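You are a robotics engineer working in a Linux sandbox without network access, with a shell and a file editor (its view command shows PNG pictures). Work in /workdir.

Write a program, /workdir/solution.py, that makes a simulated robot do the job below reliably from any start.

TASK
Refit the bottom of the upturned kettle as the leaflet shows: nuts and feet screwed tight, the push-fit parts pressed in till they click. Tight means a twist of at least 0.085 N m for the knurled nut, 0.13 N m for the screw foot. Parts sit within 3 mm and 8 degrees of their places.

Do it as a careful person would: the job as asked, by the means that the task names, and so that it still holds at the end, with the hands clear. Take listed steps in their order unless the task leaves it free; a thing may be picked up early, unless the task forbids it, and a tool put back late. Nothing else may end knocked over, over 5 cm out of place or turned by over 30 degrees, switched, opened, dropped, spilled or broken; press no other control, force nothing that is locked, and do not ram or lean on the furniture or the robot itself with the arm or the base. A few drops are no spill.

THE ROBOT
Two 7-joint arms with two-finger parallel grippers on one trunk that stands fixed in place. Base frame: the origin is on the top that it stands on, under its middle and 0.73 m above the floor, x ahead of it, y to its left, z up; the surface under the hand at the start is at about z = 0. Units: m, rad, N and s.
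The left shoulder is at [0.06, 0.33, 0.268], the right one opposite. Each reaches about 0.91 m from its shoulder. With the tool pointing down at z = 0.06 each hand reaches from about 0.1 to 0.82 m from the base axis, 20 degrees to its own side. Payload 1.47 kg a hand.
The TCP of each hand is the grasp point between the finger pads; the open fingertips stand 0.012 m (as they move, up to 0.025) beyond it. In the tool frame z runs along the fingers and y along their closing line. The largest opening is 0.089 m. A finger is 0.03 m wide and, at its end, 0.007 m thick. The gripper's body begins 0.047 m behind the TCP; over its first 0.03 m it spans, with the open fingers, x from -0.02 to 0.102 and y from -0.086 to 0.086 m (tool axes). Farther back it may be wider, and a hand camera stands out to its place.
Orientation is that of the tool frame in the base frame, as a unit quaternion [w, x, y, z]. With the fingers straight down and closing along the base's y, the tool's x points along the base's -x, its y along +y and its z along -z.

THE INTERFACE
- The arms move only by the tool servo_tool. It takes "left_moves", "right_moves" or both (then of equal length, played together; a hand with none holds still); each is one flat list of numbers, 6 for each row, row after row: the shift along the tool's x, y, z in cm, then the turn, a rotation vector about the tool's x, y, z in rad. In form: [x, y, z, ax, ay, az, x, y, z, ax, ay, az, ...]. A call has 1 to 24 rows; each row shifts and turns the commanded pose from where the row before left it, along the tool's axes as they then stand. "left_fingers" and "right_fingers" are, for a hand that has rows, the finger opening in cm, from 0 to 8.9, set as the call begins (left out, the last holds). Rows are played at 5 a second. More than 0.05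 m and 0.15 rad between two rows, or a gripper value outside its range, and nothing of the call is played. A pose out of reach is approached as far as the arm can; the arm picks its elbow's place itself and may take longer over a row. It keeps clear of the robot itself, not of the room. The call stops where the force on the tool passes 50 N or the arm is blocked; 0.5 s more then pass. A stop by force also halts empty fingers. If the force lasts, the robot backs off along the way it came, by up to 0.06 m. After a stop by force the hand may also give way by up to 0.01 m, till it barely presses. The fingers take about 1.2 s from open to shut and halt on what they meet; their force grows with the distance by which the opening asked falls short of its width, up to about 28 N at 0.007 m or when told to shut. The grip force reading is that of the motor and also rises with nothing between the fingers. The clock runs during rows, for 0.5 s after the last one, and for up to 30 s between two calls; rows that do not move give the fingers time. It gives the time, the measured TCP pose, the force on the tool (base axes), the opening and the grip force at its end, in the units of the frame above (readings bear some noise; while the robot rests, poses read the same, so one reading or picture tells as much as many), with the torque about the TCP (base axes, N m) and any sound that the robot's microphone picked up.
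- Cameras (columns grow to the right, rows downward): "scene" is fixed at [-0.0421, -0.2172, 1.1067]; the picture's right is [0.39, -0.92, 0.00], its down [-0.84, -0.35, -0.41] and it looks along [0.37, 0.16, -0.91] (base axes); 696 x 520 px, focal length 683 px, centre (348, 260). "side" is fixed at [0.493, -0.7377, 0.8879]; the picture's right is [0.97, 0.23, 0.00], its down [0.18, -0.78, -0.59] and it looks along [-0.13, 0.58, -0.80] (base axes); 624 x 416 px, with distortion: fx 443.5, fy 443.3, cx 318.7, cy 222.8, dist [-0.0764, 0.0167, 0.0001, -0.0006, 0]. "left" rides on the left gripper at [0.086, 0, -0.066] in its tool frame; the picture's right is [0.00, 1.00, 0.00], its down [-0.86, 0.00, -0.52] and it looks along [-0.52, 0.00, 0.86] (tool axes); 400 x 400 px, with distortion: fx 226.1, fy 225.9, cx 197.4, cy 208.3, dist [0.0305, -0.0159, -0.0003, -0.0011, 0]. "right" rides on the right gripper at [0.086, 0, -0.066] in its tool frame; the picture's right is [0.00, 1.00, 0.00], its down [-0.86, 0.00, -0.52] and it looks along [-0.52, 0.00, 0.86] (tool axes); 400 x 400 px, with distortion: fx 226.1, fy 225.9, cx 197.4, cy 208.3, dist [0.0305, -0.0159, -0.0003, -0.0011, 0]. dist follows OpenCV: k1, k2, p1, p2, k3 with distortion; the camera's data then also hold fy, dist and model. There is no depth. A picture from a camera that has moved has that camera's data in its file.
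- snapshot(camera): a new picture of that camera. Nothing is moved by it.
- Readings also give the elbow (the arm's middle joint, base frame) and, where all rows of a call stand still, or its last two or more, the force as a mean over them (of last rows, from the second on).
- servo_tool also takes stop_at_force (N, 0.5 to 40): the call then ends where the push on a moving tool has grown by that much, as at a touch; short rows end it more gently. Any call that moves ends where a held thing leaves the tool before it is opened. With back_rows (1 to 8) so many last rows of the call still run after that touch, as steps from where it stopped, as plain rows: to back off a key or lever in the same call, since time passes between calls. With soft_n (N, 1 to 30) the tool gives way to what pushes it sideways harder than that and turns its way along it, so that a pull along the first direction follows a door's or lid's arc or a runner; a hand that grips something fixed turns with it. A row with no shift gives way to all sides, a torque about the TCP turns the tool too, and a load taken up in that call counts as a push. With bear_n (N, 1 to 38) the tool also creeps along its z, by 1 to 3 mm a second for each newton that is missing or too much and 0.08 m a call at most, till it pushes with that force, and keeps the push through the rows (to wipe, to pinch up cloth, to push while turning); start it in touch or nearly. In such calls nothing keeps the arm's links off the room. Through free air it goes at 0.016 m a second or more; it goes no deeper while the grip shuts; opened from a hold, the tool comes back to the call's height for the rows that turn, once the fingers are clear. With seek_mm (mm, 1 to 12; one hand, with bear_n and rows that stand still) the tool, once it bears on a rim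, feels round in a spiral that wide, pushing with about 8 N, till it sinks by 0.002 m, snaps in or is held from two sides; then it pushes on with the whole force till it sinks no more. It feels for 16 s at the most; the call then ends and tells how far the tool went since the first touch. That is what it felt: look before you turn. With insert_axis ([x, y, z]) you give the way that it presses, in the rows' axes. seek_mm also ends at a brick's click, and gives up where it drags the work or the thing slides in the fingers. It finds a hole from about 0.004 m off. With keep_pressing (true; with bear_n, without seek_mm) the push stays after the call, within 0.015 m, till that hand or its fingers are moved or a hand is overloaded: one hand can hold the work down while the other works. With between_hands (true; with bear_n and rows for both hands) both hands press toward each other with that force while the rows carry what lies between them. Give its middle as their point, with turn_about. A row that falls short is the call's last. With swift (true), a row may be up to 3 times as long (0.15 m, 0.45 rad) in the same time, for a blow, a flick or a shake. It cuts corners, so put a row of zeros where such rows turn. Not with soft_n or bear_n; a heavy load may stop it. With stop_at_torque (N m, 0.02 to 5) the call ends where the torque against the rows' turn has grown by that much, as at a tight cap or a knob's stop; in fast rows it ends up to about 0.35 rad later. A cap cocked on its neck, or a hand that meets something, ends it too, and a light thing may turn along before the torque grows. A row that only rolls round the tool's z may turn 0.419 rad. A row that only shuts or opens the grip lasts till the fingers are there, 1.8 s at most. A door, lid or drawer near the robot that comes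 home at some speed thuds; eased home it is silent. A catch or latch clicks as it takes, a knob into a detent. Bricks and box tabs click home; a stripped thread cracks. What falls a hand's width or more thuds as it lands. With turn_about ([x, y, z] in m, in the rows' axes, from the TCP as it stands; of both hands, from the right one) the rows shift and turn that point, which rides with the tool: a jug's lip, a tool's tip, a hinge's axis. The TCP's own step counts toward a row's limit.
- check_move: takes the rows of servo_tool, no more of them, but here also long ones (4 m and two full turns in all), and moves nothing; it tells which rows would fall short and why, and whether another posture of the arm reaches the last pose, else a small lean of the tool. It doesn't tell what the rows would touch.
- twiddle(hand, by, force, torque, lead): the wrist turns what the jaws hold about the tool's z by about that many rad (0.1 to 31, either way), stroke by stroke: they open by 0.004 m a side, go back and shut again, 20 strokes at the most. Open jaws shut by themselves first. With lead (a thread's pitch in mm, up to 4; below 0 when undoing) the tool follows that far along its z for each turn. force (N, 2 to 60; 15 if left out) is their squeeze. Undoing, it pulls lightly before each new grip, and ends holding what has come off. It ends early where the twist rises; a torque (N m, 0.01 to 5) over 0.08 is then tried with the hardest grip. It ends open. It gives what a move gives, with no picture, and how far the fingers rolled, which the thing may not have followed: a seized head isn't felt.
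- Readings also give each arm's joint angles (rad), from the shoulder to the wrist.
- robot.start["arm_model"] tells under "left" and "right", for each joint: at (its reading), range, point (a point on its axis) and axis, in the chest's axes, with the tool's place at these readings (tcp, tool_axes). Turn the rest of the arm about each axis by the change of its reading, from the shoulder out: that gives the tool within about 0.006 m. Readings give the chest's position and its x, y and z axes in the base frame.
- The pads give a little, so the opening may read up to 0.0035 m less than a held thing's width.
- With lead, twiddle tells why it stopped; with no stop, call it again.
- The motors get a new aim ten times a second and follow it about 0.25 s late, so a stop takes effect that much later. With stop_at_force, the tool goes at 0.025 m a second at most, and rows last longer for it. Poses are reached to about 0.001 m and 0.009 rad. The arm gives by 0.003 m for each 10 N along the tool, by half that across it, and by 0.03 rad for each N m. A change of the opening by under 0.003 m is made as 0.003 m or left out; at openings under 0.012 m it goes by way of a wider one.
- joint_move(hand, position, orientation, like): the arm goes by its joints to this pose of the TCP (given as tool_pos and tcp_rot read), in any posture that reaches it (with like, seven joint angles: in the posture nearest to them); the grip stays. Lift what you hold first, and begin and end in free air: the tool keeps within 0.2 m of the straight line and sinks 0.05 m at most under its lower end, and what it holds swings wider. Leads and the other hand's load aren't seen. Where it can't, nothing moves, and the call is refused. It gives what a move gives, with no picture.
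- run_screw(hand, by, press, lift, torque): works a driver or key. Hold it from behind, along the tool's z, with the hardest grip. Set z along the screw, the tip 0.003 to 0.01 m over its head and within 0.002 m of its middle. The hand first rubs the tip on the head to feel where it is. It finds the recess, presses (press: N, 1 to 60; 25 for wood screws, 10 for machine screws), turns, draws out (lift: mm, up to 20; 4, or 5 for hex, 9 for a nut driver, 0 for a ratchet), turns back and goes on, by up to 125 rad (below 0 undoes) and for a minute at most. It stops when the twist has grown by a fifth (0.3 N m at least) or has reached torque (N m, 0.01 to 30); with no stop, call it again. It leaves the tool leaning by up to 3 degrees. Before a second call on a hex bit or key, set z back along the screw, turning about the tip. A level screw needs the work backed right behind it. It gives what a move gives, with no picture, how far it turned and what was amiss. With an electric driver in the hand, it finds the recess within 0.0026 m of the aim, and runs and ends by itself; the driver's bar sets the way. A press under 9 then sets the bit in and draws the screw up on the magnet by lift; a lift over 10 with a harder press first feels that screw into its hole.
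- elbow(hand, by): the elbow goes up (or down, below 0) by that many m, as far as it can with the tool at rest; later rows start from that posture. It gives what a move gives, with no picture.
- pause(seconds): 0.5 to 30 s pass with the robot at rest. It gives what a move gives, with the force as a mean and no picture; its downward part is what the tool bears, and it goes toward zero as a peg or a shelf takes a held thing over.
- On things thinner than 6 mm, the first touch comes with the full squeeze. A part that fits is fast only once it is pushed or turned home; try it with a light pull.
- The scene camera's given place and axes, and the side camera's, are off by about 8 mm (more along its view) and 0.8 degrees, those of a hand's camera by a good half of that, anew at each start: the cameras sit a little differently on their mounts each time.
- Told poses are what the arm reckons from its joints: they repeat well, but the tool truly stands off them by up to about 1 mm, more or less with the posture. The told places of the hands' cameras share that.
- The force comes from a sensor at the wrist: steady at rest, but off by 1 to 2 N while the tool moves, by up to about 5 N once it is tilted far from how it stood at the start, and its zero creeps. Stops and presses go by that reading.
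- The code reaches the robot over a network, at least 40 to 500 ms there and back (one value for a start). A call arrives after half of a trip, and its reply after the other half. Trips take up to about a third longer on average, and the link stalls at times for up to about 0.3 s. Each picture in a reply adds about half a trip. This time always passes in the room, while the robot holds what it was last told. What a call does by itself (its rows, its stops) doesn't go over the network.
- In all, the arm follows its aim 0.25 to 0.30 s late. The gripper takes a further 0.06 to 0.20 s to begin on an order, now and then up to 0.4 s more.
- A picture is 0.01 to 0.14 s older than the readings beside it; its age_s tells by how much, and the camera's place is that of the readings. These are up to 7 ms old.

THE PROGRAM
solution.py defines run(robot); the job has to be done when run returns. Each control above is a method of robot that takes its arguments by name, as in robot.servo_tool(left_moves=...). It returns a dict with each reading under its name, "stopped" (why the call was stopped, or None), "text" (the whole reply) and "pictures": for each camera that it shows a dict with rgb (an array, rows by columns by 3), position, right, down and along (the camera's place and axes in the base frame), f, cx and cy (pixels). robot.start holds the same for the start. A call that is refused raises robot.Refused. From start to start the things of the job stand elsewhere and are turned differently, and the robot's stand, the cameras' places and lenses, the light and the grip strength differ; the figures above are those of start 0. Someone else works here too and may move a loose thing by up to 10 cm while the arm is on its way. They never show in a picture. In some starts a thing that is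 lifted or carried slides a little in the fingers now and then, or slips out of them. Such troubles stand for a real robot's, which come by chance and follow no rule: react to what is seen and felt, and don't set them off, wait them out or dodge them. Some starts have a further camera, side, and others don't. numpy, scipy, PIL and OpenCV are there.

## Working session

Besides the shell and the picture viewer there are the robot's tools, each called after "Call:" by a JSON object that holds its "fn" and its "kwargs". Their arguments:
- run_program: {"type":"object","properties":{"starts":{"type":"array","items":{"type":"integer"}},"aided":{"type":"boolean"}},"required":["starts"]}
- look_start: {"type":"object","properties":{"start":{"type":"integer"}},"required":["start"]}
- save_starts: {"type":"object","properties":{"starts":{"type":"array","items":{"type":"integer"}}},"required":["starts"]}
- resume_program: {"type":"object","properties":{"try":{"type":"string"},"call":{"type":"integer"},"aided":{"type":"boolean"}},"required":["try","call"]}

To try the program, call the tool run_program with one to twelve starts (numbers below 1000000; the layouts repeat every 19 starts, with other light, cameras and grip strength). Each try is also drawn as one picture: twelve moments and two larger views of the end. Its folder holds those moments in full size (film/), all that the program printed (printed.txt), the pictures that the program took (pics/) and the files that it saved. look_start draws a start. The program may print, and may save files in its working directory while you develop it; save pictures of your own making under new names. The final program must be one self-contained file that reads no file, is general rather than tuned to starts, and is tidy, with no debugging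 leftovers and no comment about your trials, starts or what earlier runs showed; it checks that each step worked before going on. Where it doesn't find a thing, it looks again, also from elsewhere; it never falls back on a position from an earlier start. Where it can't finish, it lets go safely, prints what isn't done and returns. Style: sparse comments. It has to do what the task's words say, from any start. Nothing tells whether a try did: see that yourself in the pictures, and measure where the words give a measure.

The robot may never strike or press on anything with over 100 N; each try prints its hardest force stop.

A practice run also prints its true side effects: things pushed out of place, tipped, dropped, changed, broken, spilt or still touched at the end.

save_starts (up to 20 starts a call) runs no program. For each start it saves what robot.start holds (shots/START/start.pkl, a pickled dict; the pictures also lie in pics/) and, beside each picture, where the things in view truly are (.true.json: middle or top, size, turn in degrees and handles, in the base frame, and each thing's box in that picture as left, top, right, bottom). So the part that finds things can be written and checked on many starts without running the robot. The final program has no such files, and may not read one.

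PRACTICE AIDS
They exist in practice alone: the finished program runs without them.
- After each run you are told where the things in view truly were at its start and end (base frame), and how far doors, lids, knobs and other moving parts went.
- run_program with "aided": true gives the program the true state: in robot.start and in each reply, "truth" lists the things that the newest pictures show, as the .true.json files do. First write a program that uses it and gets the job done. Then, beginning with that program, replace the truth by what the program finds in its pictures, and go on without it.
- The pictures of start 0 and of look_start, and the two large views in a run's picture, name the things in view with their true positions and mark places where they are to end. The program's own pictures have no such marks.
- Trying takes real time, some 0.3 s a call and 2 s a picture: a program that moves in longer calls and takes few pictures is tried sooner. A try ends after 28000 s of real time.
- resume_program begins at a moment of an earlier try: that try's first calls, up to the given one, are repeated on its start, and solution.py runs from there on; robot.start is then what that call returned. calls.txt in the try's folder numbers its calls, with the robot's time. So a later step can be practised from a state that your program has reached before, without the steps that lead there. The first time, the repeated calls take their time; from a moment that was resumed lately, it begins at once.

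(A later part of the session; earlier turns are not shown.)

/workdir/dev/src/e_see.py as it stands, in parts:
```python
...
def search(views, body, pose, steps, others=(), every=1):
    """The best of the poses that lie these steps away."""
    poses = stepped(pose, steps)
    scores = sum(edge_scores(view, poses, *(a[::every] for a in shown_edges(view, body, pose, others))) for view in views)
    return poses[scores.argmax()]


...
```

```bash
cd /workdir && cat dev/src/f_find.py && sed -n 1,256p dev/src/g_spot.py
```

```text
# ---------------------------------------------------------------- finding the big things

CELL = 2.5 * MM


def level_cells(middle, reach, width, z=0.0):
    """A field of points on a level; rows run along the middle's x, columns along its y."""
    x, y = np.meshgrid(np.arange(-reach, reach, CELL), np.arange(-width, width, CELL), indexing="ij")
    return carry(middle, np.dstack([x, y, np.full_like(x, z)]))


def grain(view, cells, knee):
    """The edges that a picture shows on a level, as complex numbers with the angle of the slope doubled."""
    pixels = view.project(cells)
    plan = cv2.GaussianBlur(sample(view.soft, pixels), (0, 0), 1)
    slope = np.gradient(plan, axis=0) + 1j * np.gradient(plan, axis=1)
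    doubled = (slope ** 2).sum(-1)
    return doubled / (np.abs(doubled) + knee ** 2) * view.holds(pixels)


def spot_circle(view, cells, radius, mask=1):
    """The middle of the most distinct circle on a level, and how distinct it is."""
    field = grain(view, cells, 6.0) * mask
    x, y = np.mgrid[-32:33, -32:33] * CELL
    ring = np.exp(2j * np.arctan2(y, x)) * (np.abs(np.hypot(x, y) - radius) < 0.005)
    votes = cv2.filter2D(field.real.copy(), -1, ring.real.copy()) + cv2.filter2D(field.imag.copy(), -1, ring.imag.copy())
    return cells.reshape(-1, 3)[votes.argmax()], votes.max() / np.abs(ring).sum()


def spot_kettle(view):
    """The kettle's pose from one picture, and how well it fits."""
    pose = at(*spot_circle(view, level_cells(at(0.45), 0.5, 0.5, KETTLE_TOP), 0.07)[0])
    pose = search([view], KETTLE[:2], pose, grid(loose_freedom(view, pose), (0.006, 0.0015), (0.006, 0.0015), (0.02, 0.005)))
    steps = grid(FLAT[::-1], (0.14, 0.04), (0.003, 0.003), (0.003, 0.003))
    turned = [search([view], KETTLE[2:], pose @ at(yaw=yaw), steps) for yaw in np.arange(20) * 18 * DEG]
    turned.sort(key=lambda T: -edge_scores(view, T[None], *shown_edges(view, KETTLE[2:], T))[0])
    return max((match_kettle(view, T, 0.006) for T in turned[:3]), key=lambda fit: fit[1])


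def loose_freedom(view, pose):
    """How a thing may seem shifted to a camera whose place is not known well."""
    towards = view.pose[:3, 3] - pose[:3, 3]
    return np.vstack([FLAT[:2], np.r_[towards / size(towards), 0, 0, 0], FLAT[2]])


def match_kettle(view, pose, span):
    free = loose_freedom(view, pose)
    pose = search([view], KETTLE, pose, grid(free, (span, 0.002), (span, 0.002), (span / 2, 0.007)), every=3)
    pose = search([view], KETTLE, pose, grid(free, (0.002, 0.001), (0.002, 0.001), (0.008, 0.004), (0.025, 0.025)))
    return refine([view], KETTLE, pose, free)[:2]


def fit_lens(views, fits):
    """The camera's true place on the hand, and the kettle's pose, from the kettle as each picture alone shows it."""
    points = np.array([(x, y, z) for x in (-0.05, 0.05) for y in (-0.05, 0.05) for z in (0, 0.02)])
    shown = [view.project(carry(fit, points)) for view, fit in zip(views, fits)]

    def unpack(v):
        return frame(v[:3], v[3:6]), at(v[6], v[7], KETTLE_TOP, v[8])

    def errors(v):
        lens, kettle = unpack(v)
        off = [view.pixels(carry(inv(view.told @ lens) @ kettle, points)) - pixels for view, pixels in zip(views, shown)]
        return np.r_[np.ravel(off), v[:6] / 0.01]

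    lens, kettle = unpack(optimize.least_squares(errors, np.r_[np.zeros(6), fits[0][:2, 3], heading(fits[0])], loss="soft_l1").x)
    for view in views:
        view.pose = view.told @ lens
    return refine(views, KETTLE, kettle, reaches=(2.5, 2, 1.5, 1.5), lens=lens)


def spot_cover(view, clear):
    """The cover's pose on the table, and how well it fits."""
    cells = level_cells(at(*view.on_level(view.centre, 0)[0]), 0.34, 0.34, 0.035)
    middle, distinct = spot_circle(view, cells, 0.0733, sample(np.float32(clear), view.project(cells)))
    pose = at(*middle[:2])
    if distinct < 0.22:
        return pose, 0.0
    sight = np.arctan2(*(middle - view.pose[:3, 3])[1::-1])
    ways = np.c_[at(yaw=sight)[:2, :2].T, np.zeros((2, 4))]
    pose = search([view], COVER.body[:1], pose, grid(ways, (0.048, 0.002), (0.008, 0.002)))
    pose = refine([view], COVER.body[:1], pose, FLAT[:2])[0]
    points, along = shown_edges(view, COVER.body[[1, 4, 5, 6, 7]] * (1, 1, 1, 1, 1, 0, 0, 0) + (0, 0, 0, 0, 0, 0.035, 0.0351, 0), pose)
    poses = stepped(pose, grid(FLAT[::-1], (np.pi, 0.02), (0.001, 0.001), (0.001, 0.001)))
    pose = poses[edge_scores(view, poses, points, along).argmax()]
    return refine([view], COVER.body, pose)[:2]


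def spot_leaflet(views, masks):
    """The pose of the leaflet's lower edge: its face covers most of what is less blue than the table."""
    maps = []
    for view, clear in zip(views, masks):
        warmth = np.log(cv2.GaussianBlur(view.rgb, (0, 0), 1.5) + 6) @ np.float32([0.15, 0.85, -1])
        maps.append(np.float32(np.clip((warmth - np.percentile(warmth[:240], 35)) / 0.05 - 1.6, -1, 1) * clear))
    pose = at(0.55)
    for count, spans in (9, [(0.3, 0.03), (0.5, 0.03), (1.3, 0.1)]), (24, [(0.035, 0.007), (0.035, 0.007), (0.1, 0.025)]):
        shares = (np.arange(count) + 0.5) / count
        face = np.array([(0, 0.43 * (y - 0.5), 0.305 * z) for y in shares for z in shares])
        poses, scores = stepped(pose, grid(FLAT, *spans)), 0
        for view, warm in zip(views, maps):
            seen = inv(view.pose) @ poses @ LEAFLET_LEAN
            local = carry(seen, face)
            pixels = view.pixels(local)
            area = np.abs((seen[:, :3, 0] * seen[:, :3, 3]).sum(1, keepdims=True)) / np.maximum(local[..., 2], 0.25) ** 3
            scores = scores + (sample(warm, pixels) * view.holds(pixels) * area).sum(1)
        pose = poses[scores.argmax()]
    pose = search(views, LEAFLET, pose @ LEAFLET_LEAN, grid(FLAT, (0.015, 0.003), (0.036, 0.004), (0.12, 0.015)))
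    return pose @ inv(LEAFLET_LEAN)


def spot_walls(views, masks, leaflet):
    """The feet of the walls behind and beside the leaflet, x pointing into them."""
    walls = []
    for middle, width in (at(0.3), 0.7), (at(-0.25, 0.4, yaw=np.pi / 2), 0.4), (at(-0.25, -0.4, yaw=-np.pi / 2), 0.4):
        cells = level_cells(leaflet @ middle, 0.16, width)
        fields = np.zeros((2,) + cells.shape[:2], np.float32)
        for view, mask in zip(views, masks):
            pixels = view.project(cells)
            clear = sample(np.float32(mask), pixels) * view.holds(pixels)
            fields += [clear * grain(view, cells, 2.5).real, clear]
        found = []
        for yaw in np.arange(-4, 4.1, 0.5) * DEG:
            shear = np.float32([[1, 0, 0], [yaw, 1, -yaw * cells.shape[1] / 2]])
            line, count = (ndimage.uniform_filter1d(cv2.warpAffine(a, shear, a.shape[::-1]).sum(1), 5) for a in fields)
            line = line / (count + 60)
            row = np.argmax(line > 0.8 * line.max())
            found.append((line.max(), leaflet @ middle @ at(row * CELL - 0.16, yaw=yaw)))
        walls.append(max(found, key=lambda wall: wall[0]))
    note("WALLS", [(round(float(s), 2), w[:2, 3].round(3), round(heading(w) / DEG, 1)) for s, w in walls])  # DEV
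    return [pose for strength, pose in walls if strength > 0.3]


# ---------------------------------------------------------------- finding the parts

# Each paint against the table's colour: hue and its spread (degrees), strength and its spread (logarithmic).
PAINTS = {"white": (44, 9, 0.19, 0.3), "beige": (53, 7, 0.3, 0.22), "brass": (68, 9, 0.9, 0.45), "amber": (53, 6, 1.1, 0.3),
          "rubber": (40, 6, 0.78, 0.25), "brown": (27, 8, 0.58, 0.35), "red": (7, 10, 1.05, 0.45), "green": (155, 22, 0.42, 0.5),
          "blue": (-114, 22, 0.5, 0.5), "wood": (45, 6, 0.6, 0.25), "dark": (25, 40, 0.14, 0.5)}
CLOSE = 0.215
TINT_MIX = np.float32([[1, 0, 1 / 12], [-1, 1, 1 / 12], [0, -1, 1 / 12]])


class Thing:
    def __init__(self, kind, pose, trust):
        self.kind, self.pose, self.trust = kind, pose, trust
        self.rivals, self.evidence, self.eyes = [], [], []
        self.propped = self.doubtful = self.measured = self.expected = False
        self.shifts = self.misses = 0
        self.width = None

    @property
    def middle(self):
        return carry(self.pose, self.kind.middle)

    @property
    def solid(self):
        return self.pose, self.kind.body

    @property
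    def weight(self):
        return self.trust * max(self.kind.extent) ** 0.4

    @property
    def upright(self):
        return self.pose[2, 2] > 0.97

    def filling(self):
        """Points that fill the thing."""
        low, high = bounds(self.kind.body)
        points = np.stack(np.meshgrid(*np.linspace(low, high, 11).T), -1).reshape(-1, 3)
        return carry(self.pose, points[depth(self.kind.body, points) < 0.2 * MM])


def tints(view, clear):
    """How each pixel's colour (two numbers) and lightness differ from the table round it."""
    logs = np.log(cv2.GaussianBlur(view.rgb, (0, 0), 0.8) + 8) @ TINT_MIX
    small, clear = cv2.resize(logs, None, fx=0.25, fy=0.25, interpolation=cv2.INTER_AREA), clear[2::4, 2::4]
    usual = np.median(small[clear], 0)
    plain = clear & (size((small - usual)[..., :2]) < 0.15)
    filled = small[tuple(ndimage.distance_transform_edt(~plain, return_distances=False, return_indices=True))]
    table = (cv2.medianBlur(np.uint8(np.clip((filled - usual) * 300 + 128, 0, 255)), 29) - 128.0) / 300 + usual
    for _ in range(2):
        weight = np.float32(clear & (size(small - table) < 0.05))[..., None] * np.ones(3)
        table = (cv2.GaussianBlur(small * weight, (0, 0), 3) + 0.03 * table) / (cv2.GaussianBlur(weight, (0, 0), 3) + 0.03)
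    return logs - cv2.resize(np.float32(table), logs.shape[1::-1])


class Evidence:
    """For each pixel and paint a vote, from -1 (bare table) to 1."""

    def __init__(self, view, clear):
        self.view, self.clear = view, clear
        tint = tints(view, clear)
        colour = size(tint[..., :2])
        strength = np.hypot(colour, np.minimum(tint[..., 2], 0) * 0.5 * (colour < 0.25))
        peak = np.maximum(cv2.dilate(strength, np.ones((4, 4), np.uint8)), 0.13)
        peak = np.where(strength > 0.25, np.minimum(peak, 1.6 * strength), peak)
        self.filled = np.clip((strength / peak - 0.52) * 6, -1, 1) * clear
        hue = np.degrees(np.arctan2(tint[..., 1], tint[..., 0]))
        self.votes = {}
        for paint, (own, spread, strong, leeway) in PAINTS.items():
            miss = (wrap(hue - own, 360) / spread) ** 2 + (np.log(peak / strong) / leeway) ** 2
            if paint in ("white", "beige", "dark"):
                miss += (np.maximum(tint[..., 2] + 0.04 if paint == "dark" else -tint[..., 2] - 0.06, 0) / 0.04) ** 2
            self.votes[paint] = np.float32(np.minimum(self.filled, 0) + np.maximum(self.filled, 0) * np.exp(-miss / 2))

    def stamps(self, kind, poses):
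        """For each pose: the corner of a patch of the picture, and which prism shows in each of its pixels."""
        eyes = carry(np.linalg.inv(poses), self.view.pose[None, :3, 3])[:, 0]
        rims = []
        for prism in kind.body:
            rim = outline(prism, max(prism[2:4]) / 2.5)[0]
            rims.append(self.view.project(carry(poses, np.vstack([np.c_[rim, np.full(len(rim), np.clip(z, 0, kind.extent[2]))] for z in prism[5:7]]))))
        every = np.concatenate(rims, 1)
        centres = np.c_[kind.body[:, :2], kind.body[:, 5:7].mean(1)]
        for i, eye in enumerate(eyes):
            corner = np.floor(every[i].min(0)).astype(int) - 5
            stamp = np.zeros(np.minimum(every[i].max(0) - corner + 6, 900).astype(int)[::-1], np.uint8)
            for j in np.argsort(-size(centres - eye)):
                if not kind.body[j, 7]:
                    cv2.fillConvexPoly(stamp, cv2.convexHull(np.int32(16 * shrunk(rims[j][i] - corner))), int(j) + 1, shift=4)
            if kind is SEAL:
                ends = [cv2.fillConvexPoly(0 * stamp, np.int32(16 * (end - corner)), 1, shift=4) for end in np.split(rims[1][i], 2)]
                stamp[ends[0] & ends[1] > 0] = 0
            yield corner, stamp

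    def rate(self, kind, corner, stamp, reach=0):
        """The votes for a stamp at each shift within reach."""
        wide = np.array(stamp.shape[::-1]) + 2 * reach
        total = 0
        for paint in set(kind.paints):
            own = np.float32([0] + [paint == other for other in kind.paints])[stamp]
            total = total + cv2.matchTemplate(patch(self.votes[paint], corner - reach, wide), own, cv2.TM_CCORR)
        return total

    def candidates(self, kind, pixel, area):
        """The best pose for each way of resting that fits a patch of the kind's paint."""
        for rest, period in kind.rests:
            origin = self.view.on_level(pixel, carry(rest, kind.middle)[2])[0] * (1, 1, 0)
            spacing = np.clip(0.005 / size(kind.extent[:2]) * 2, 0.08, 0.3)
            poses = np.array([at(*origin, yaw) @ rest for yaw in np.linspace(0, period, int(period / spacing) + 1, endpoint=False)])
            best = (0,)
            for pose, (corner, stamp) in zip(poses, self.stamps(kind, poses)):
                covers = np.count_nonzero(stamp)
                if not 0.12 * covers < area < 4 * covers:
                    break
                reach = int(2 + 0.5 * np.sqrt(covers))
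                _, score, _, shift = cv2.minMaxLoc(self.rate(kind, corner, stamp, reach))
                if score > best[0]:
                    best = score, pose, corner, np.array(shift) - reach, stamp
            if best[0]:
                score, pose, corner, shift, stamp = best
                middle = carry(pose, kind.middle)
                pose = moved(pose, self.view.on_level(self.view.project(middle) + shift, middle[2])[0] - middle)
                yield score * (1 if rest is kind.rests[0][0] else 0.94), kind, pose, corner + shift, stamp

    def quality(self, kind, corner, stamp, lenient):
        """Votes inside count for a thing; its paint running on round it, and pixels not seen, count against it."""
        wide, inside = stamp.shape[::-1], np.uint8(stamp > 0)
        near = cv2.dilate(inside, np.ones((9, 9), np.uint8)) > 0
        ring = near & ~cv2.dilate(inside, np.ones((3, 3), np.uint8)).astype(bool)
        spill = np.maximum(patch(self.votes[kind.paint], corner, wide)[ring], 0).mean()
        clear = patch(np.float32(self.clear), corner, wide)
        votes, shown = self.rate(kind, corner, stamp)[0, 0] / inside.sum(), clear[stamp > 0].mean()
        strict = votes - 2 * spill - 0.5 * (1 - clear[near].mean())
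        return max(strict, 0.45 * (votes / max(shown, 0.45) - 2 * spill)) if lenient else strict

    def things(self, sought=None):
        """What the picture shows; of a sought kind also what is faint and far off."""
        found, tried, whole = [], set(), copy.deepcopy(self.votes)
        for _ in range(2):
            options = []
            for paint, votes in self.votes.items():
                _, _, stats, centres = cv2.connectedComponentsWithStats(cv2.morphologyEx(np.uint8(votes > 0.35), cv2.MORPH_CLOSE, np.ones((3, 3))))
                for area, pixel in zip(stats[1:, 4], centres[1:]):
                    if area > 14 and (paint, *pixel) not in tried:
                        tried.add((paint, *pixel))
                        options += [option for kind in KINDS if kind.paint == paint for option in self.candidates(kind, pixel, area)]
            for score, kind, pose, corner, stamp in sorted(options, key=lambda option: -option[0]):
                quality = self.quality(kind, corner, stamp, kind is sought)
                if quality > (0.1 if kind is sought and apart(pose, self.view.pose) > CLOSE else 0.25):
                    thing = Thing(kind, pose, quality)
                    thing.rivals = [Thing(other, T, votes / score) for votes, other, T, _, _ in options
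                                    if score >= votes > 0.6 * score and size(carry(T, other.middle) - thing.middle) < 0.012]
                    found.append(thing)
                    self.forget(corner, stamp, kind)
        self.votes = whole
        return found

    def forget(self, corner, stamp, kind):
        shift = np.float32([[1, 0, corner[0]], [0, 1, corner[1]]])
        taken = cv2.warpAffine(cv2.dilate(stamp, np.ones((3, 3), np.uint8)), shift, tuple(self.view.limits), flags=cv2.INTER_NEAREST) > 0
        own = np.max([self.votes[paint] for paint in kind.paints], 0)
        for votes in self.votes.values():
            votes[taken & (votes < own + 0.7)] = 0


def shrunk(corners):
    """Takes off the half pixel that drawing a polygon adds."""
    out = corners - corners.mean(0)
    return corners - 0.5 * out / (size(out)[:, None] + 1e-6)


def patch(image, corner, wide):
    """A part of an image, with zeros where it lies outside."""
    return cv2.warpAffine(image, np.float32([[1, 0, -corner[0]], [0, 1, -corner[1]]]), tuple(int(w) for w in wide), flags=cv2.INTER_NEAREST)


def centred(kind):
    """A kind's shape with its origin in the middle."""
    return kind.body - np.r_[kind.middle[:2], 0, 0, 0, kind.middle[2], kind.middle[2], 0]


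def edge_score(views, body, pose, others=()):
    return np.mean([edge_scores(view, pose[None], *shown_edges(view, body, pose, others))[0] for view in views])


def sharpen(views, kind, pose, span=0.003):
    """Fits a part that rests on a level to the edges in pictures."""
    body, pose = centred(kind), pose @ at(*kind.middle)
    turns = bool(kind.period > 0 or abs(pose[2, 2]) < 0.9)
    swing = min(0.008 / size(kind.extent[:2]), 0.3)
    pose = search(views, body, pose, grid(FLAT, (span, 0.00075), (span, 0.00075), (swing * turns, swing / 3)), every=1 + (kind is COVER) * 3)
    return refine(views, body, pose, FLAT[:2 + turns], reaches=(2, 1.5, 1.5, 1.2))[0] @ at(*-kind.middle)


def sharpen_propped(views, kind, pose):
    """The same for a part that may lean or lie on something."""
    body, pose = centred(kind), pose @ at(*kind.middle)
    sight = views[-1].pose[:3, 3] - pose[:3, 3]
    axis = np.cross(UP, pose[:3, 2 if abs(pose[2, 2]) < 0.7 else 0])
    free = np.vstack([np.r_[sight / sight[2], 0, 0, 0], np.r_[0, 0, 0, axis], FLAT])
    fits = []
    for step in grid(free, (0.006, 0.003), (0.5, 0.25)) + free[0] * 0.006:
        T = search(views, body, nudged(pose, step), grid(FLAT, (0.002, 0.001), (0.002, 0.001), (0.2, 0.1)), every=2)
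        fits.append((edge_score(views, body, T), T))
    pose = max(fits, key=lambda fit: fit[0])[1]
    return refine(views, body, pose, np.vstack([FLAT, np.r_[UP, 0, 0, 0], free[1]]), reaches=(2, 1.5, 1.5, 1.2))[0] @ at(*-kind.middle)


def pointings(views, rival):
    """The outline of a stubby part on its side hardly tells which way it points, so the edges choose among all turns."""
    kind = rival.kind
    if abs(rival.pose[2, 2]) > 0.7 or kind.extent[2] > 0.02 or rival.expected:
        return [rival.pose]
    body, pose = centred(kind), rival.pose @ at(*kind.middle)
    fits = [search(views, body, nudged(pose, FLAT[2] * yaw), grid(FLAT, (0.0045, 0.00075), (0.0045, 0.00075))) for yaw in ROUND]
    best = np.argmax([edge_score(views, body, T) for T in fits])
    return [fits[i] @ at(*-kind.middle) for i in (best, best - 12)]


def hole_score(view, kind, pose):
    """Counts for a pose that shows a part's blind hole where the picture is dark, and against it where it is not."""
    sight = view.pose[:3, 3] - pose[:3, 3]
    if kind not in (FOOT, PADDLE) or sight @ pose[:3, 2] > -0.3 * size(sight):
        return 0.0
    hole, face = (np.median(sample(view.rgb, view.project(carry(pose, radius * np.c_[np.cos(ROUND), np.sin(ROUND), 0 * ROUND]))).max(1))
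                  for radius in (0.001, 0.0065))
    return np.clip(0.6 * np.log((face + 5) / (hole + 5)) - 0.17, -0.2, 0.2)


def lie_alike(kind, one, other):
    change = inv(one) @ other
    along = abs(change[2, 2]) if kind in TUBES else change[2, 2]
    return along > 0.9 and not (kind.period and abs(wrap(heading(change), kind.period)) > 0.4)


def decide(thing):
    """Settles by edges and colours in close pictures which of its rivals a thing is."""
    views = [evidence.view for evidence in thing.evidence]
    rated = []
    for rival in thing.rivals:
        for pose in pointings(views, rival):
            pose = (sharpen_propped if thing.propped and len(views) > 1 else sharpen)(views, rival.kind, pose)
            votes = sum(evidence.rate(rival.kind, *next(evidence.stamps(rival.kind, pose[None])))[0, 0] for evidence in thing.evidence)
            hole = max([hole_score(view, rival.kind, pose) for view in views], key=abs)
            rated.append((edge_score(views, rival.kind.body, pose) + hole + 0.12 * rival.expected, votes, rival.kind, pose))
    most = max(1, *[votes for _, votes, _, _ in rated])
    rated = sorted([(sharp + 0.6 * votes / most, kind, pose) for sharp, votes, kind, pose in rated], key=lambda option: -option[0])
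    note("decide", len(views), thing.propped, [(round(float(s), 2), k.name, T[2, :3].round(1).tolist()) for s, k, T in rated[:4]])  # DEV
    _, thing.kind, thing.pose = rated[0]
    lead = min([rated[0][0] - score for score, kind, pose in rated if kind is not thing.kind or not lie_alike(kind, pose, thing.pose)], default=1)
    thing.doubtful = lead < (0.06, 0.03, -1)[len(views) - 1] or thing.propped and len(views) < 2
    thing.expected = not thing.doubtful
    if len(views) > 1 and not thing.propped:
        thing.pose = sharpen(views[-1:], thing.kind, thing.pose, 0.0015)
```

```bash
cd /workdir && cat dev/ed.py && python3 - <<'E'
import glob,re,collections
d=collections.defaultdict(list)
for f in sorted(glob.glob('runs/0[34]*/**/log.txt',recursive=True)):
    kind=None
    for l in open(f):
        m=re.search(r' plan (.*?) (left|right) cost.*(final)',l)
        if ' plan ' in l: kind=m.group(1) if m else None
        m=re.search(r'pick width ([\d.]+) of ([\d.]+)',l)
        if m and kind: d[kind].append(round(float(m.group(1))-float(m.group(2)),1))
for k,v in d.items():
    v=sorted(v); print(k,len(v),v[:5],v[len(v)//2],v[-5:])
E
grep -l "slipped" runs/0[34]*/log.txt runs/0[34]*/*/log.txt 2>/dev/null | wc -l; ls -d runs/0[34]* | wc -l; ls runs/040_start89 | head
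```

```text
def sub(p,*pairs):
    p='/workdir/dev/src/'+p;s=open(p).read()
    for a,b in pairs:
        if isinstance(a,tuple): a=s[s.index(a[0]):s.index(a[1],s.index(a[0])) if a[1] else None]
        assert s.count(a)==1,(p,s.count(a),a)
        s=s.replace(a,b)
    open(p,'w').write(s)
ceramic spacer 100 [-12.0, -12.0, -12.0, -0.9, -0.8] -0.4 [0.1, 0.1, 0.1, 0.1, 0.2]
thermal cut-out 46 [-17.6, -17.6, -0.1, -0.1, -0.1] 0.0 [0.1, 0.1, 0.1, 0.2, 1.5]
blue link 44 [-12.0, -0.2, -0.1, -0.1, -0.1] 0.0 [0.1, 0.1, 0.1, 0.1, 2.1]
red link 43 [-0.1, -0.1, -0.1, -0.1, -0.1] 0.0 [0.1, 0.1, 0.1, 0.4, 0.5]
steam pipe 45 [-0.8, -0.8, -0.8, -0.8, -0.8] -0.4 [0.0, 0.1, 0.1, 0.1, 0.1]
pilot light 46 [-0.5, -0.5, -0.5, -0.5, -0.5] -0.1 [0.1, 0.1, 0.1, 0.1, 0.1]
kettle control 50 [-21.8, -0.3, -0.3, -0.3, -0.2] 0.2 [0.3, 0.3, 0.3, 0.3, 0.3]
knurled nut 87 [-14.0, -1.3, -1.3, -1.3, -1.3] -0.4 [0.1, 0.1, 0.1, 0.1, 0.1]
coupler seal 55 [-13.8, -13.8, -11.4, -11.4, -11.0] -9.5 [-9.0, -9.0, -8.9, -8.9, -8.6]
switch arm 34 [-0.1, -0.1, -0.1, -0.1, -0.1] 0.0 [0.1, 0.1, 0.1, 0.1, 0.1]
bottom cover 38 [-0.9, -0.9, -0.9, -0.9, -0.9] -0.8 [0.4, 0.4, 0.4, 0.5, 0.5]
screw foot 98 [-1.1, -1.1, -1.1, -1.1, -1.1] -0.1 [0.3, 0.3, 0.3, 3.0, 3.4]
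switch paddle 33 [-0.1, -0.1, -0.1, -0.1, -0.1] 0.0 [0.1, 0.1, 0.1, 0.1, 0.3]
vent cap 31 [-0.5, -0.5, -0.5, -0.5, -0.4] -0.4 [-0.3, -0.3, -0.3, -0.3, -0.3]
17
87
calls.txt
calls_dev.txt
film
film.png
log.txt
model.pkl
pics
printed.txt
solution.py
v001.pkl
```

```bash
cd /workdir && cat dev/src/c_move.py dev/src/b_arm.py
```

```text
# ---------------------------------------------------------------- moving

TABLE = (at(), shape(slab(4000, 4000, -100, 0)))
CAMERA_STAND = [
    (at(), shape(disc(104, 0, 48), disc(70, 0, 80), slab(170, 60, 72, 108, x=-2))),
    (frame((-0.005, 0, 0.09), (0, -17 * DEG, 0)), shape(slab(60, 50, 0, 900)))]
TRAVEL_GAP = 14 * MM


class Body:
    """The two arms, and what they have to keep clear of."""

    def __init__(self, robot):
        self.robot = robot
        self.arms = [Arm(name, robot.start) for name in ("left", "right")]
        self.room = list(CAMERA_STAND)
        self.random = np.random.default_rng(1)
        self.clicks = self.knocks = 0
        self.read(robot.start)

    def read(self, reply):
        self.reply = reply
        self.clicks += "snap" in str(reply.get("heard"))
        for arm in self.arms:
            w, x, y, z = reply[arm.name + "_tcp_rot"]
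            arm.pose = at(*reply[arm.name + "_tool_pos"])
            arm.pose[:3, :3] = Rotation.from_quat([x, y, z, w]).as_matrix()
            arm.q = np.array(reply[arm.name + "_joint angles"])
            arm.opening = float(np.clip(reply[arm.name + "_gripper_width"], 0, 0.0889))
            arm.force = np.array(reply[arm.name + "_ft_force"])
            arm.torque = np.array(reply[arm.name + "_torque"])

    def call(self, control, **arguments):
        self.read(getattr(self.robot, control)(**arguments))
        called(self, control, arguments)  # DEV
        return self.reply

    def other(self, arm):
        return self.arms[arm is self.arms[0]]

    def solids(self):
        return [TABLE]

    def hand_gap(self, arm, poses, opening):
        balls = np.vstack([finger_balls(opening, fine=False), palm_balls(opening), arm.load])
        return clearance(self.room + self.solids(), carry(poses, balls[:, :3]), balls[:, 3])

    def gaps(self, arm, Q, opening=None, now=False):
        """Clearance of the links and of the hand with its load; the other arm is as now, or parked."""
        opening = arm.opening if opening is None else opening
        chain = arm.chain(Q)
        links = arm.link_centres(chain)
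        balls = np.vstack([finger_balls(opening, fine=False), palm_balls(opening), arm.load[::4]])
        tools = chain[:, 7] @ arm.rest
        hand = carry(tools, balls[:, :3])
        wary = arm.radii + (0.012 + 0.008 * self.knocks) * np.isin(LINKS[:, 0], (3, 4, 5))
        link_gap = np.minimum(clearance(self.room, links[:, 5:], wary[5:]), clearance(self.solids(), links[:, 5:], arm.radii[5:]))

        other = self.other(arm)
        chain = other.chain(np.array([other.q if now or other.parking is None else other.parking]))
        theirs = np.vstack([other.link_centres(chain)[0], carry(chain[0, 7] @ other.rest, [(0, 0, -0.09), (0, 0, -0.03)])])
        their_radii = np.r_[other.radii, 0.115, 0.09]
        mine = np.concatenate([links, hand], 1)
        radii = np.r_[arm.radii, balls[:, 3]]
        across = size(mine[:, 5:, None] - theirs) - radii[5:, None] - their_radii
        own = size(mine[:, 18:, None] - mine[:, None, :8]) - radii[18:, None] - radii[:8]
        wrist = size(hand[:, :, None] - links[:, None, 14:20]) - balls[:, 3, None] - arm.radii[14:20]
        link_gap = np.minimum(link_gap, np.minimum(across.min((1, 2)) - 0.005, own.min((1, 2)) + 0.005))
        return np.minimum(link_gap, wrist.min((1, 2)) + 0.02), self.hand_gap(arm, tools, opening)

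    def postures(self, arm, goals, opening=None, follow=None):
        """For each tool pose the best posture and its cost; follow holds poses to go on to from there."""
        seeds = [arm.seeds(T) for T in goals]
        owner = np.repeat(np.arange(len(goals)), [len(s) for s in seeds])
        Q, good = arm.solve(np.array(goals)[owner], np.vstack(seeds))
        Q, owner = Q[good], owner[good]
        best, costs = np.zeros((len(goals), 7)), np.full(len(goals), np.inf)
        if not len(Q):
            return best, costs
        cost = self.strain(arm, Q, opening)
        for poses in follow or []:
            onward, good = arm.solve(np.array(poses)[owner], Q, 5)
            good &= np.abs(onward - Q).max(1) < 0.7
            cost = np.where(good, np.maximum(cost, self.strain(arm, onward, opening)), np.inf)
        cost = cost + 0.12 * size((Q - arm.q) * (1, 1, 1, 1, 1, 1, 0.5))
        for i in np.argsort(-cost):
            best[owner[i]], costs[owner[i]] = Q[i], cost[i]
        return best, costs

    def strain(self, arm, Q, opening):
        gap = self.gaps(arm, Q, opening)[0]
        cost = (0.15 * Q[:, 2] ** 2 + 0.12 * Q[:, 4] ** 2 + 3 * np.maximum(np.abs(Q[:, 4]) - 2, 0) + 60 * np.maximum(0.05 - gap, 0)
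                + 8 * np.maximum(0.35 - arm.slack(Q), 0) + 3 * np.maximum(0.8 - Q[:, 3], 0)
                + 4 * np.maximum(0.35 - np.abs(Q[:, 5]), 0) + 2.5 * np.maximum(np.abs(Q[:, 0] + Q[:, 2] - 0.25) - 1, 0))
        return np.where(gap > 0.016, cost, np.inf)

    def route(self, arm, goal, wide=0):
        """Postures to pass on the way to a goal posture: the shortest way through a small road map."""
        ends = np.array([arm.q, goal])
        poses, seeds = [], []
        for q, T in zip(ends, arm.tool(ends)):
            aside = self.random.normal(0, 0.02, (4, 3))
            for step in [UP * rise for rise in (0.04, 0.1, 0.18, 0.27)] + [*(aside + UP * 0.06), -0.04 * T[:3, 2], -0.1 * T[:3, 2]]:
                poses.append(moved(T, step))
                seeds.append(q)
        for share in np.linspace(0, 1, 36):
            q = arm.q + (goal - arm.q) * share + self.random.normal(0, 0.25, 7)
            inward = self.random.uniform(-0.2, 1.3) if self.random.random() < 0.5 else q[0] + q[2]
            bearing, reach = -arm.side * inward, self.random.uniform(0.26, 0.5)
            place = arm.base + (reach * np.cos(bearing), reach * np.sin(bearing), self.random.uniform(0.28, 0.42))
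            poses.append(at(*place) @ DOWN)
            seeds.append((inward - q[2], -0.3, q[2], 2.2, 0, 1.2, 0))
        Q, good = arm.solve(np.array(poses), seeds)
        Q[-36:, 6] = np.linspace(arm.q[6], goal[6], 36)
        Q = Q[good]
        wrists = Q[self.random.integers(len(Q), size=wide)]
        wrists[:, 4:] = arm.q[4:] + (goal - arm.q)[4:] * self.random.random((wide, 3))
        Q = np.vstack([Q, wrists])
        nodes = np.vstack([ends, Q[np.minimum(*self.gaps(arm, Q, now=True)) > TRAVEL_GAP]])
        length = np.abs(nodes[:, None] - nodes).max(-1) + 0.3 * size(nodes[:, None] - nodes) + 0.7
        checked = set()
        while True:
            total, before = csgraph.dijkstra(length, indices=0, return_predecessors=True)
            if not np.isfinite(total[1]):
                return nodes[:0]
            way = [1]
            while way[0]:
                way.insert(0, before[way[0]])
            for leg in zip(way, way[1:]):
                if leg not in checked and not self.passable(arm, *nodes[list(leg)]):
                    length[leg] = np.inf
                    break
                checked.add(leg)
            else:
                return nodes[way[1:]]

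    def passable(self, arm, q0, q1):
        share = np.linspace(0, 1, int(np.abs((q1 - q0) * (1, 1, 1, 1, 0.6, 0.6, 0.3)).max() / 0.035) + 4)[:, None]
        Q = q0 + (q1 - q0) * share
        path = arm.tool(Q)[:, :3, 3]
        lower = min(path[[0, -1], 2])
        if size(path - path[0] - (path[-1] - path[0]) * share).max() > 0.15 or path[:, 2].min() < lower - np.clip(lower - 0.15, 0.006, 0.035):
            return False
        gap = np.minimum(*self.gaps(arm, Q, now=True))
        from_ends = np.minimum(gap[0] + 0.15 * size(path - path[0]), gap[-1] + 0.15 * size(path - path[-1]))
        return bool((gap > np.minimum(TRAVEL_GAP + 0.006, from_ends - 0.003)).all())

    def travel(self, arm, goal, posture=None):
        if posture is None:
            (posture,), (cost,) = self.postures(arm, [goal])
            if not np.isfinite(cost):
                raise Trouble("out of reach of the %s arm" % arm.name)
        for wide in 0, 0, 30, 60, 90, 120:
            way = self.route(arm, posture, wide)
            for q, T in zip(way, [*arm.tool(way)[:-1], goal]):
                if not self.swing(arm, q, T) or np.abs(arm.q - q).max() > 0.2:
                    break
            if apart(arm.pose, goal) < 0.005 and size(turn_of(inv(arm.pose) @ goal)) < 0.05:
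                return
        raise Trouble("no free way for the %s arm" % arm.name)

    def swing(self, arm, q, pose, halvings=2):
        x, y, z, w = Rotation.from_matrix(pose[:3, :3]).as_quat().tolist()
        try:
            reply = self.call("joint_move", hand=arm.name, position=pose[:3, 3].tolist(), orientation=[w, x, y, z], like=q.tolist())
        except self.robot.Refused:
            middle = (arm.q + q) / 2
            return halvings and self.swing(arm, middle, arm.tool(middle[None])[0], halvings - 1) and self.swing(arm, q, pose, halvings - 1)
        if reply["stopped"]:
            self.knocks += 2 if "force" in reply["stopped"] else "blocked" in reply["stopped"]
            raise (Lost if self.knocks > 3 else Trouble)(reply["stopped"])
        return True

    def slide(self, arm, goal, opening=None, step=0.02, turn=0.12, rest=0, **options):
        """A straight move of the tool from where it is."""
        change = inv(arm.pose) @ goal
        twist = turn_of(change)
        count = int(np.clip(np.ceil(max(size(change[:3, 3]) / step, size(twist) / turn)), 1, 24 - rest))
        rows = [np.r_[100 * change[:3, 3] / count @ spin(*twist * i / count)[:3, :3], twist / count] for i in range(count)]
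        return self.play(arm, rows + [np.zeros(6)] * rest, opening, **options)

    def play(self, arm, rows, opening=None, **options):
        options[arm.name + "_moves"] = np.ravel(rows).astype(float).tolist()
        if opening is not None:
            options[arm.name + "_fingers"] = float(np.clip(100 * opening, 0, 8.9))
        return self.call("servo_tool", **options)

    def nudge(self, arm, by):
        return self.play(arm, np.r_[100 * by @ arm.pose[:3, :3], 0, 0, 0])

    def fingers(self, arm, opening):
        return self.play(arm, np.zeros(6), opening)

    def settle(self, arm, goal):
        for _ in range(3):
            if apart(arm.pose, goal) < 0.45 * MM and size(turn_of(inv(arm.pose) @ goal)) < 0.012:
                break
            self.slide(arm, goal, rest=1)

    def plan_parking(self):
        Q = np.array([(inward, -0.45, 0, 1.35, 0, 2.2, 0) for inward in (0, 0.15, 0.3, 0.5)])
        for arm in self.arms:
            arm.parking = Q[np.argmax(np.minimum(np.minimum(*self.gaps(arm, Q)), 0.04))]

    def park(self, arm):
        if np.abs(arm.q - arm.parking)[:6].max() > 0.2:
            q = np.r_[arm.parking[:6], np.clip(arm.q[6], -1.5, 1.5)]
            self.travel(arm, arm.tool(q[None])[0], q)


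# ---------------------------------------------------------------- the robot's body

CAMERA = np.array([0.086, 0.0, -0.066])
PAD = 15.5 * MM

# Balls round the links with the arm straight up: link, ahead, outward, up, radius.
LINKS = np.array([
    (0, 0, 0, 20, 64), (0, 0, 0, 95, 56), (0, 0, 0, 165, 56), (1, 0, 0, 225, 56), (1, 0, 0, 272, 58),
    (2, 0, -80, 275, 58), (2, 0, -80, 365, 58), (2, 0, -20, 385, 55), (2, 0, 0, 450, 50),
    (3, 10, -10, 505, 52), (3, 52, -30, 561, 56),
    (4, 52, 55, 561, 54), (4, 5, 55, 605, 54), (4, -30, 55, 635, 54),
    (4, -25, 0, 650, 50), (4, -25, 0, 705, 48), (4, -25, 0, 755, 48),
    (5, -25, 45, 805, 40), (5, -25, 72, 855, 40), (5, -25, 72, 905, 46),
    (6, -25, 0, 903, 50), (6, -65, 0, 903, 50), (6, -101, 0, 880, 50), (6, -101, 0, 935, 48), (6, -101, 0, 985, 44)])


def fingertip(opening):
    """How far the fingertips stand beyond the TCP."""
    swing = 0.035465 - (0.0889 - opening) / 2
    return np.sqrt(0.055 ** 2 - swing ** 2) - 0.03004


def finger_balls(opening, fine=True):
    tip, gap = fingertip(opening) / MM, opening / 2 / MM
    if fine:
        rows = [(x, gap + y, tip - z, 1) for x in np.linspace(-14.5, 14.5, 7)
                for y, z in ((1, 1), (6, 1), (1, 6), (6, 6), (1, 12), (13, 12), (1, 19), (13, 19), (13, 27), (13, 36))]
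    else:
        rows = [(x, gap + y, tip - z, r) for x in (-9, 9) for y, z, r in ((4, 6, 9), (7, 20, 11), (7, 36, 11))]
    return np.array([(x, s * y, z, r) for s in (-1, 1) for x, y, z, r in rows]) * MM


def palm_balls(opening):
    gap = opening / 2 / MM
    rows = [(0, s * y, z, r) for s in (-1, 1) for y, z, r in ((gap + 12, -28, 19), (gap * 0.7 + 33, -46, 22), (gap * 0.8 + 30, -66, 22))]
    rows += [(x, y, z, 17) for x in (-17, 17) for y in (-34, 0, 34) for z in (-63, -95, -130)]
    rows += [(93, 0, -80, 20), (70, 0, -99, 12), (48, 0, -114, 12), (0, 0, -150, 45)]
    rows += [(-46, y, z, 15) for y in (-10, 10) for z in (-93, -108)]
    return np.array(rows) * MM


class Arm:
    def __init__(self, name, start):
        model = start["arm_model"][name]
        self.name = name
        self.side = 1 if name == "left" else -1
        chest = np.array(start["chest position"])
        self.zero = np.array(model["at"])
        self.low, self.high = np.array(model["range"]).T
        self.pivots = np.array(model["point"]) + chest
        self.axes = np.array(model["axis"]) / size(np.array(model["axis"]))[:, None]
        self.rest = at(*(np.array(model["tcp"]) + chest))
        self.rest[:3, :3] = Rotation.from_matrix(np.array(model["tool_axes"]).T).as_matrix()
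        self.skews = np.array([np.cross(np.eye(3), axis) for axis in self.axes])
        self.base = self.pivots[0] * (1, 1, 0)
        upright = self.chain(np.zeros((1, 7)))[0]
        self.balls = np.array([carry(inv(upright[link]), self.base + np.array([x, self.side * y, z]) * MM)
                               for link, x, y, z, _ in LINKS])
        self.radii = LINKS[:, 4] * MM
        self.lens = np.eye(4)
        self.load = np.zeros((0, 4))
        self.q = self.pose = self.opening = self.force = self.torque = self.parking = self.held = None

    def hold(self, thing):
        """Notes what is between the fingers, with its pose in the tool's frame."""
        self.held, rims = thing, [np.zeros((0, 3))]
        for prism in thing.kind.body[thing.kind.body[:, 7] == 0] if thing else []:
            rim = outline(prism, 0.02)[0][::1 if prism[2] > 0.02 else 3]
            rims += [carry(thing.pose, np.c_[rim, np.full(len(rim), z)]) for z in prism[5:7]]
        self.load = np.insert(np.vstack(rims), 3, 3 * MM, axis=1)

    def chain(self, Q):
        angle = (Q - self.zero)[..., None, None]
        steps = np.tile(np.eye(4), (len(Q), 7, 1, 1))
        R = np.eye(3) + np.sin(angle) * self.skews + (1 - np.cos(angle)) * (self.skews @ self.skews)
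        steps[..., :3, :3] = R
        steps[..., :3, 3] = self.pivots - (R @ self.pivots[..., None])[..., 0]
        out = np.tile(np.eye(4), (len(Q), 8, 1, 1))
        for i in range(7):
            out[:, i + 1] = out[:, i] @ steps[:, i]
        return out

    def tool(self, Q):
        return self.chain(Q)[:, 7] @ self.rest

    def link_centres(self, chain):
        T = chain[:, LINKS[:, 0]]
        return (T[..., :3, :3] @ self.balls[..., None])[..., 0] + T[..., :3, 3]

    def solve(self, goals, seeds, rounds=14):
        """Joint angles for tool poses, keeping each seed's upper-arm twist; also which of them are good."""
        Q = np.array(seeds, float)
        free = [0, 1, 3, 4, 5]
        for _ in range(rounds):
            chain = self.chain(Q)
            T = chain[:, 7] @ self.rest
            z = T[:, :3, 2]
            error = np.c_[goals[:, :3, 3] - T[:, :3, 3], 0.3 * (goals[:, :3, 2] - z)]
            joints = chain[:, free]
            axes = (joints[..., :3, :3] @ self.axes[free, :, None])[..., 0]
            pivots = (joints[..., :3, :3] @ self.pivots[free, :, None])[..., 0] + joints[..., :3, 3]
            J = np.concatenate([np.cross(axes, T[:, None, :3, 3] - pivots), 0.3 * np.cross(axes, z[:, None])], -1)
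            step = np.linalg.solve(J @ J.transpose(0, 2, 1) + 2e-5 * np.eye(5), J @ error[..., None])[..., 0]
            Q[:, free] += step * np.minimum(1, 0.6 / (np.abs(step).max(1, keepdims=True) + 1e-9))
            Q[:, [0, 4]] = wrap(Q[:, [0, 4]])
            Q[:, :6] = np.clip(Q[:, :6], self.low[:6], self.high[:6])
        T = self.tool(Q)
        roll = np.arctan2((goals[:, :3, 0] * T[:, :3, 1]).sum(1), (goals[:, :3, 0] * T[:, :3, 0]).sum(1))
        Q[:, 6] = wrap(Q[:, 6] - self.side * roll)
        exact = (size(goals[:, :3, 3] - T[:, :3, 3]) < 0.5 * MM) & (size(goals[:, :3, 2] - T[:, :3, 2]) < 0.003)
        return Q, exact & (self.slack(Q) > 0.04)

    def slack(self, Q):
        return np.minimum(Q - self.low, self.high - Q).min(-1)

    def seeds(self, goal):
        reach = goal[:3, 3] - 0.2 * goal[:3, 2] - self.base
        bearing = -self.side * np.arctan2(reach[1], reach[0])
        wrists = [(0, 1.0)] if goal[2, 2] < -0.95 else [(0, 1.0), (0, -0.7), (1.3, 0.9), (-1.3, 0.9)]
        return [(bearing - twist, -0.2, twist, 2.2, roll, bend, 0)
                for twist in (0, 0.35, 0.7, 1.1, -0.4, -0.9) for roll, bend in wrists]
```

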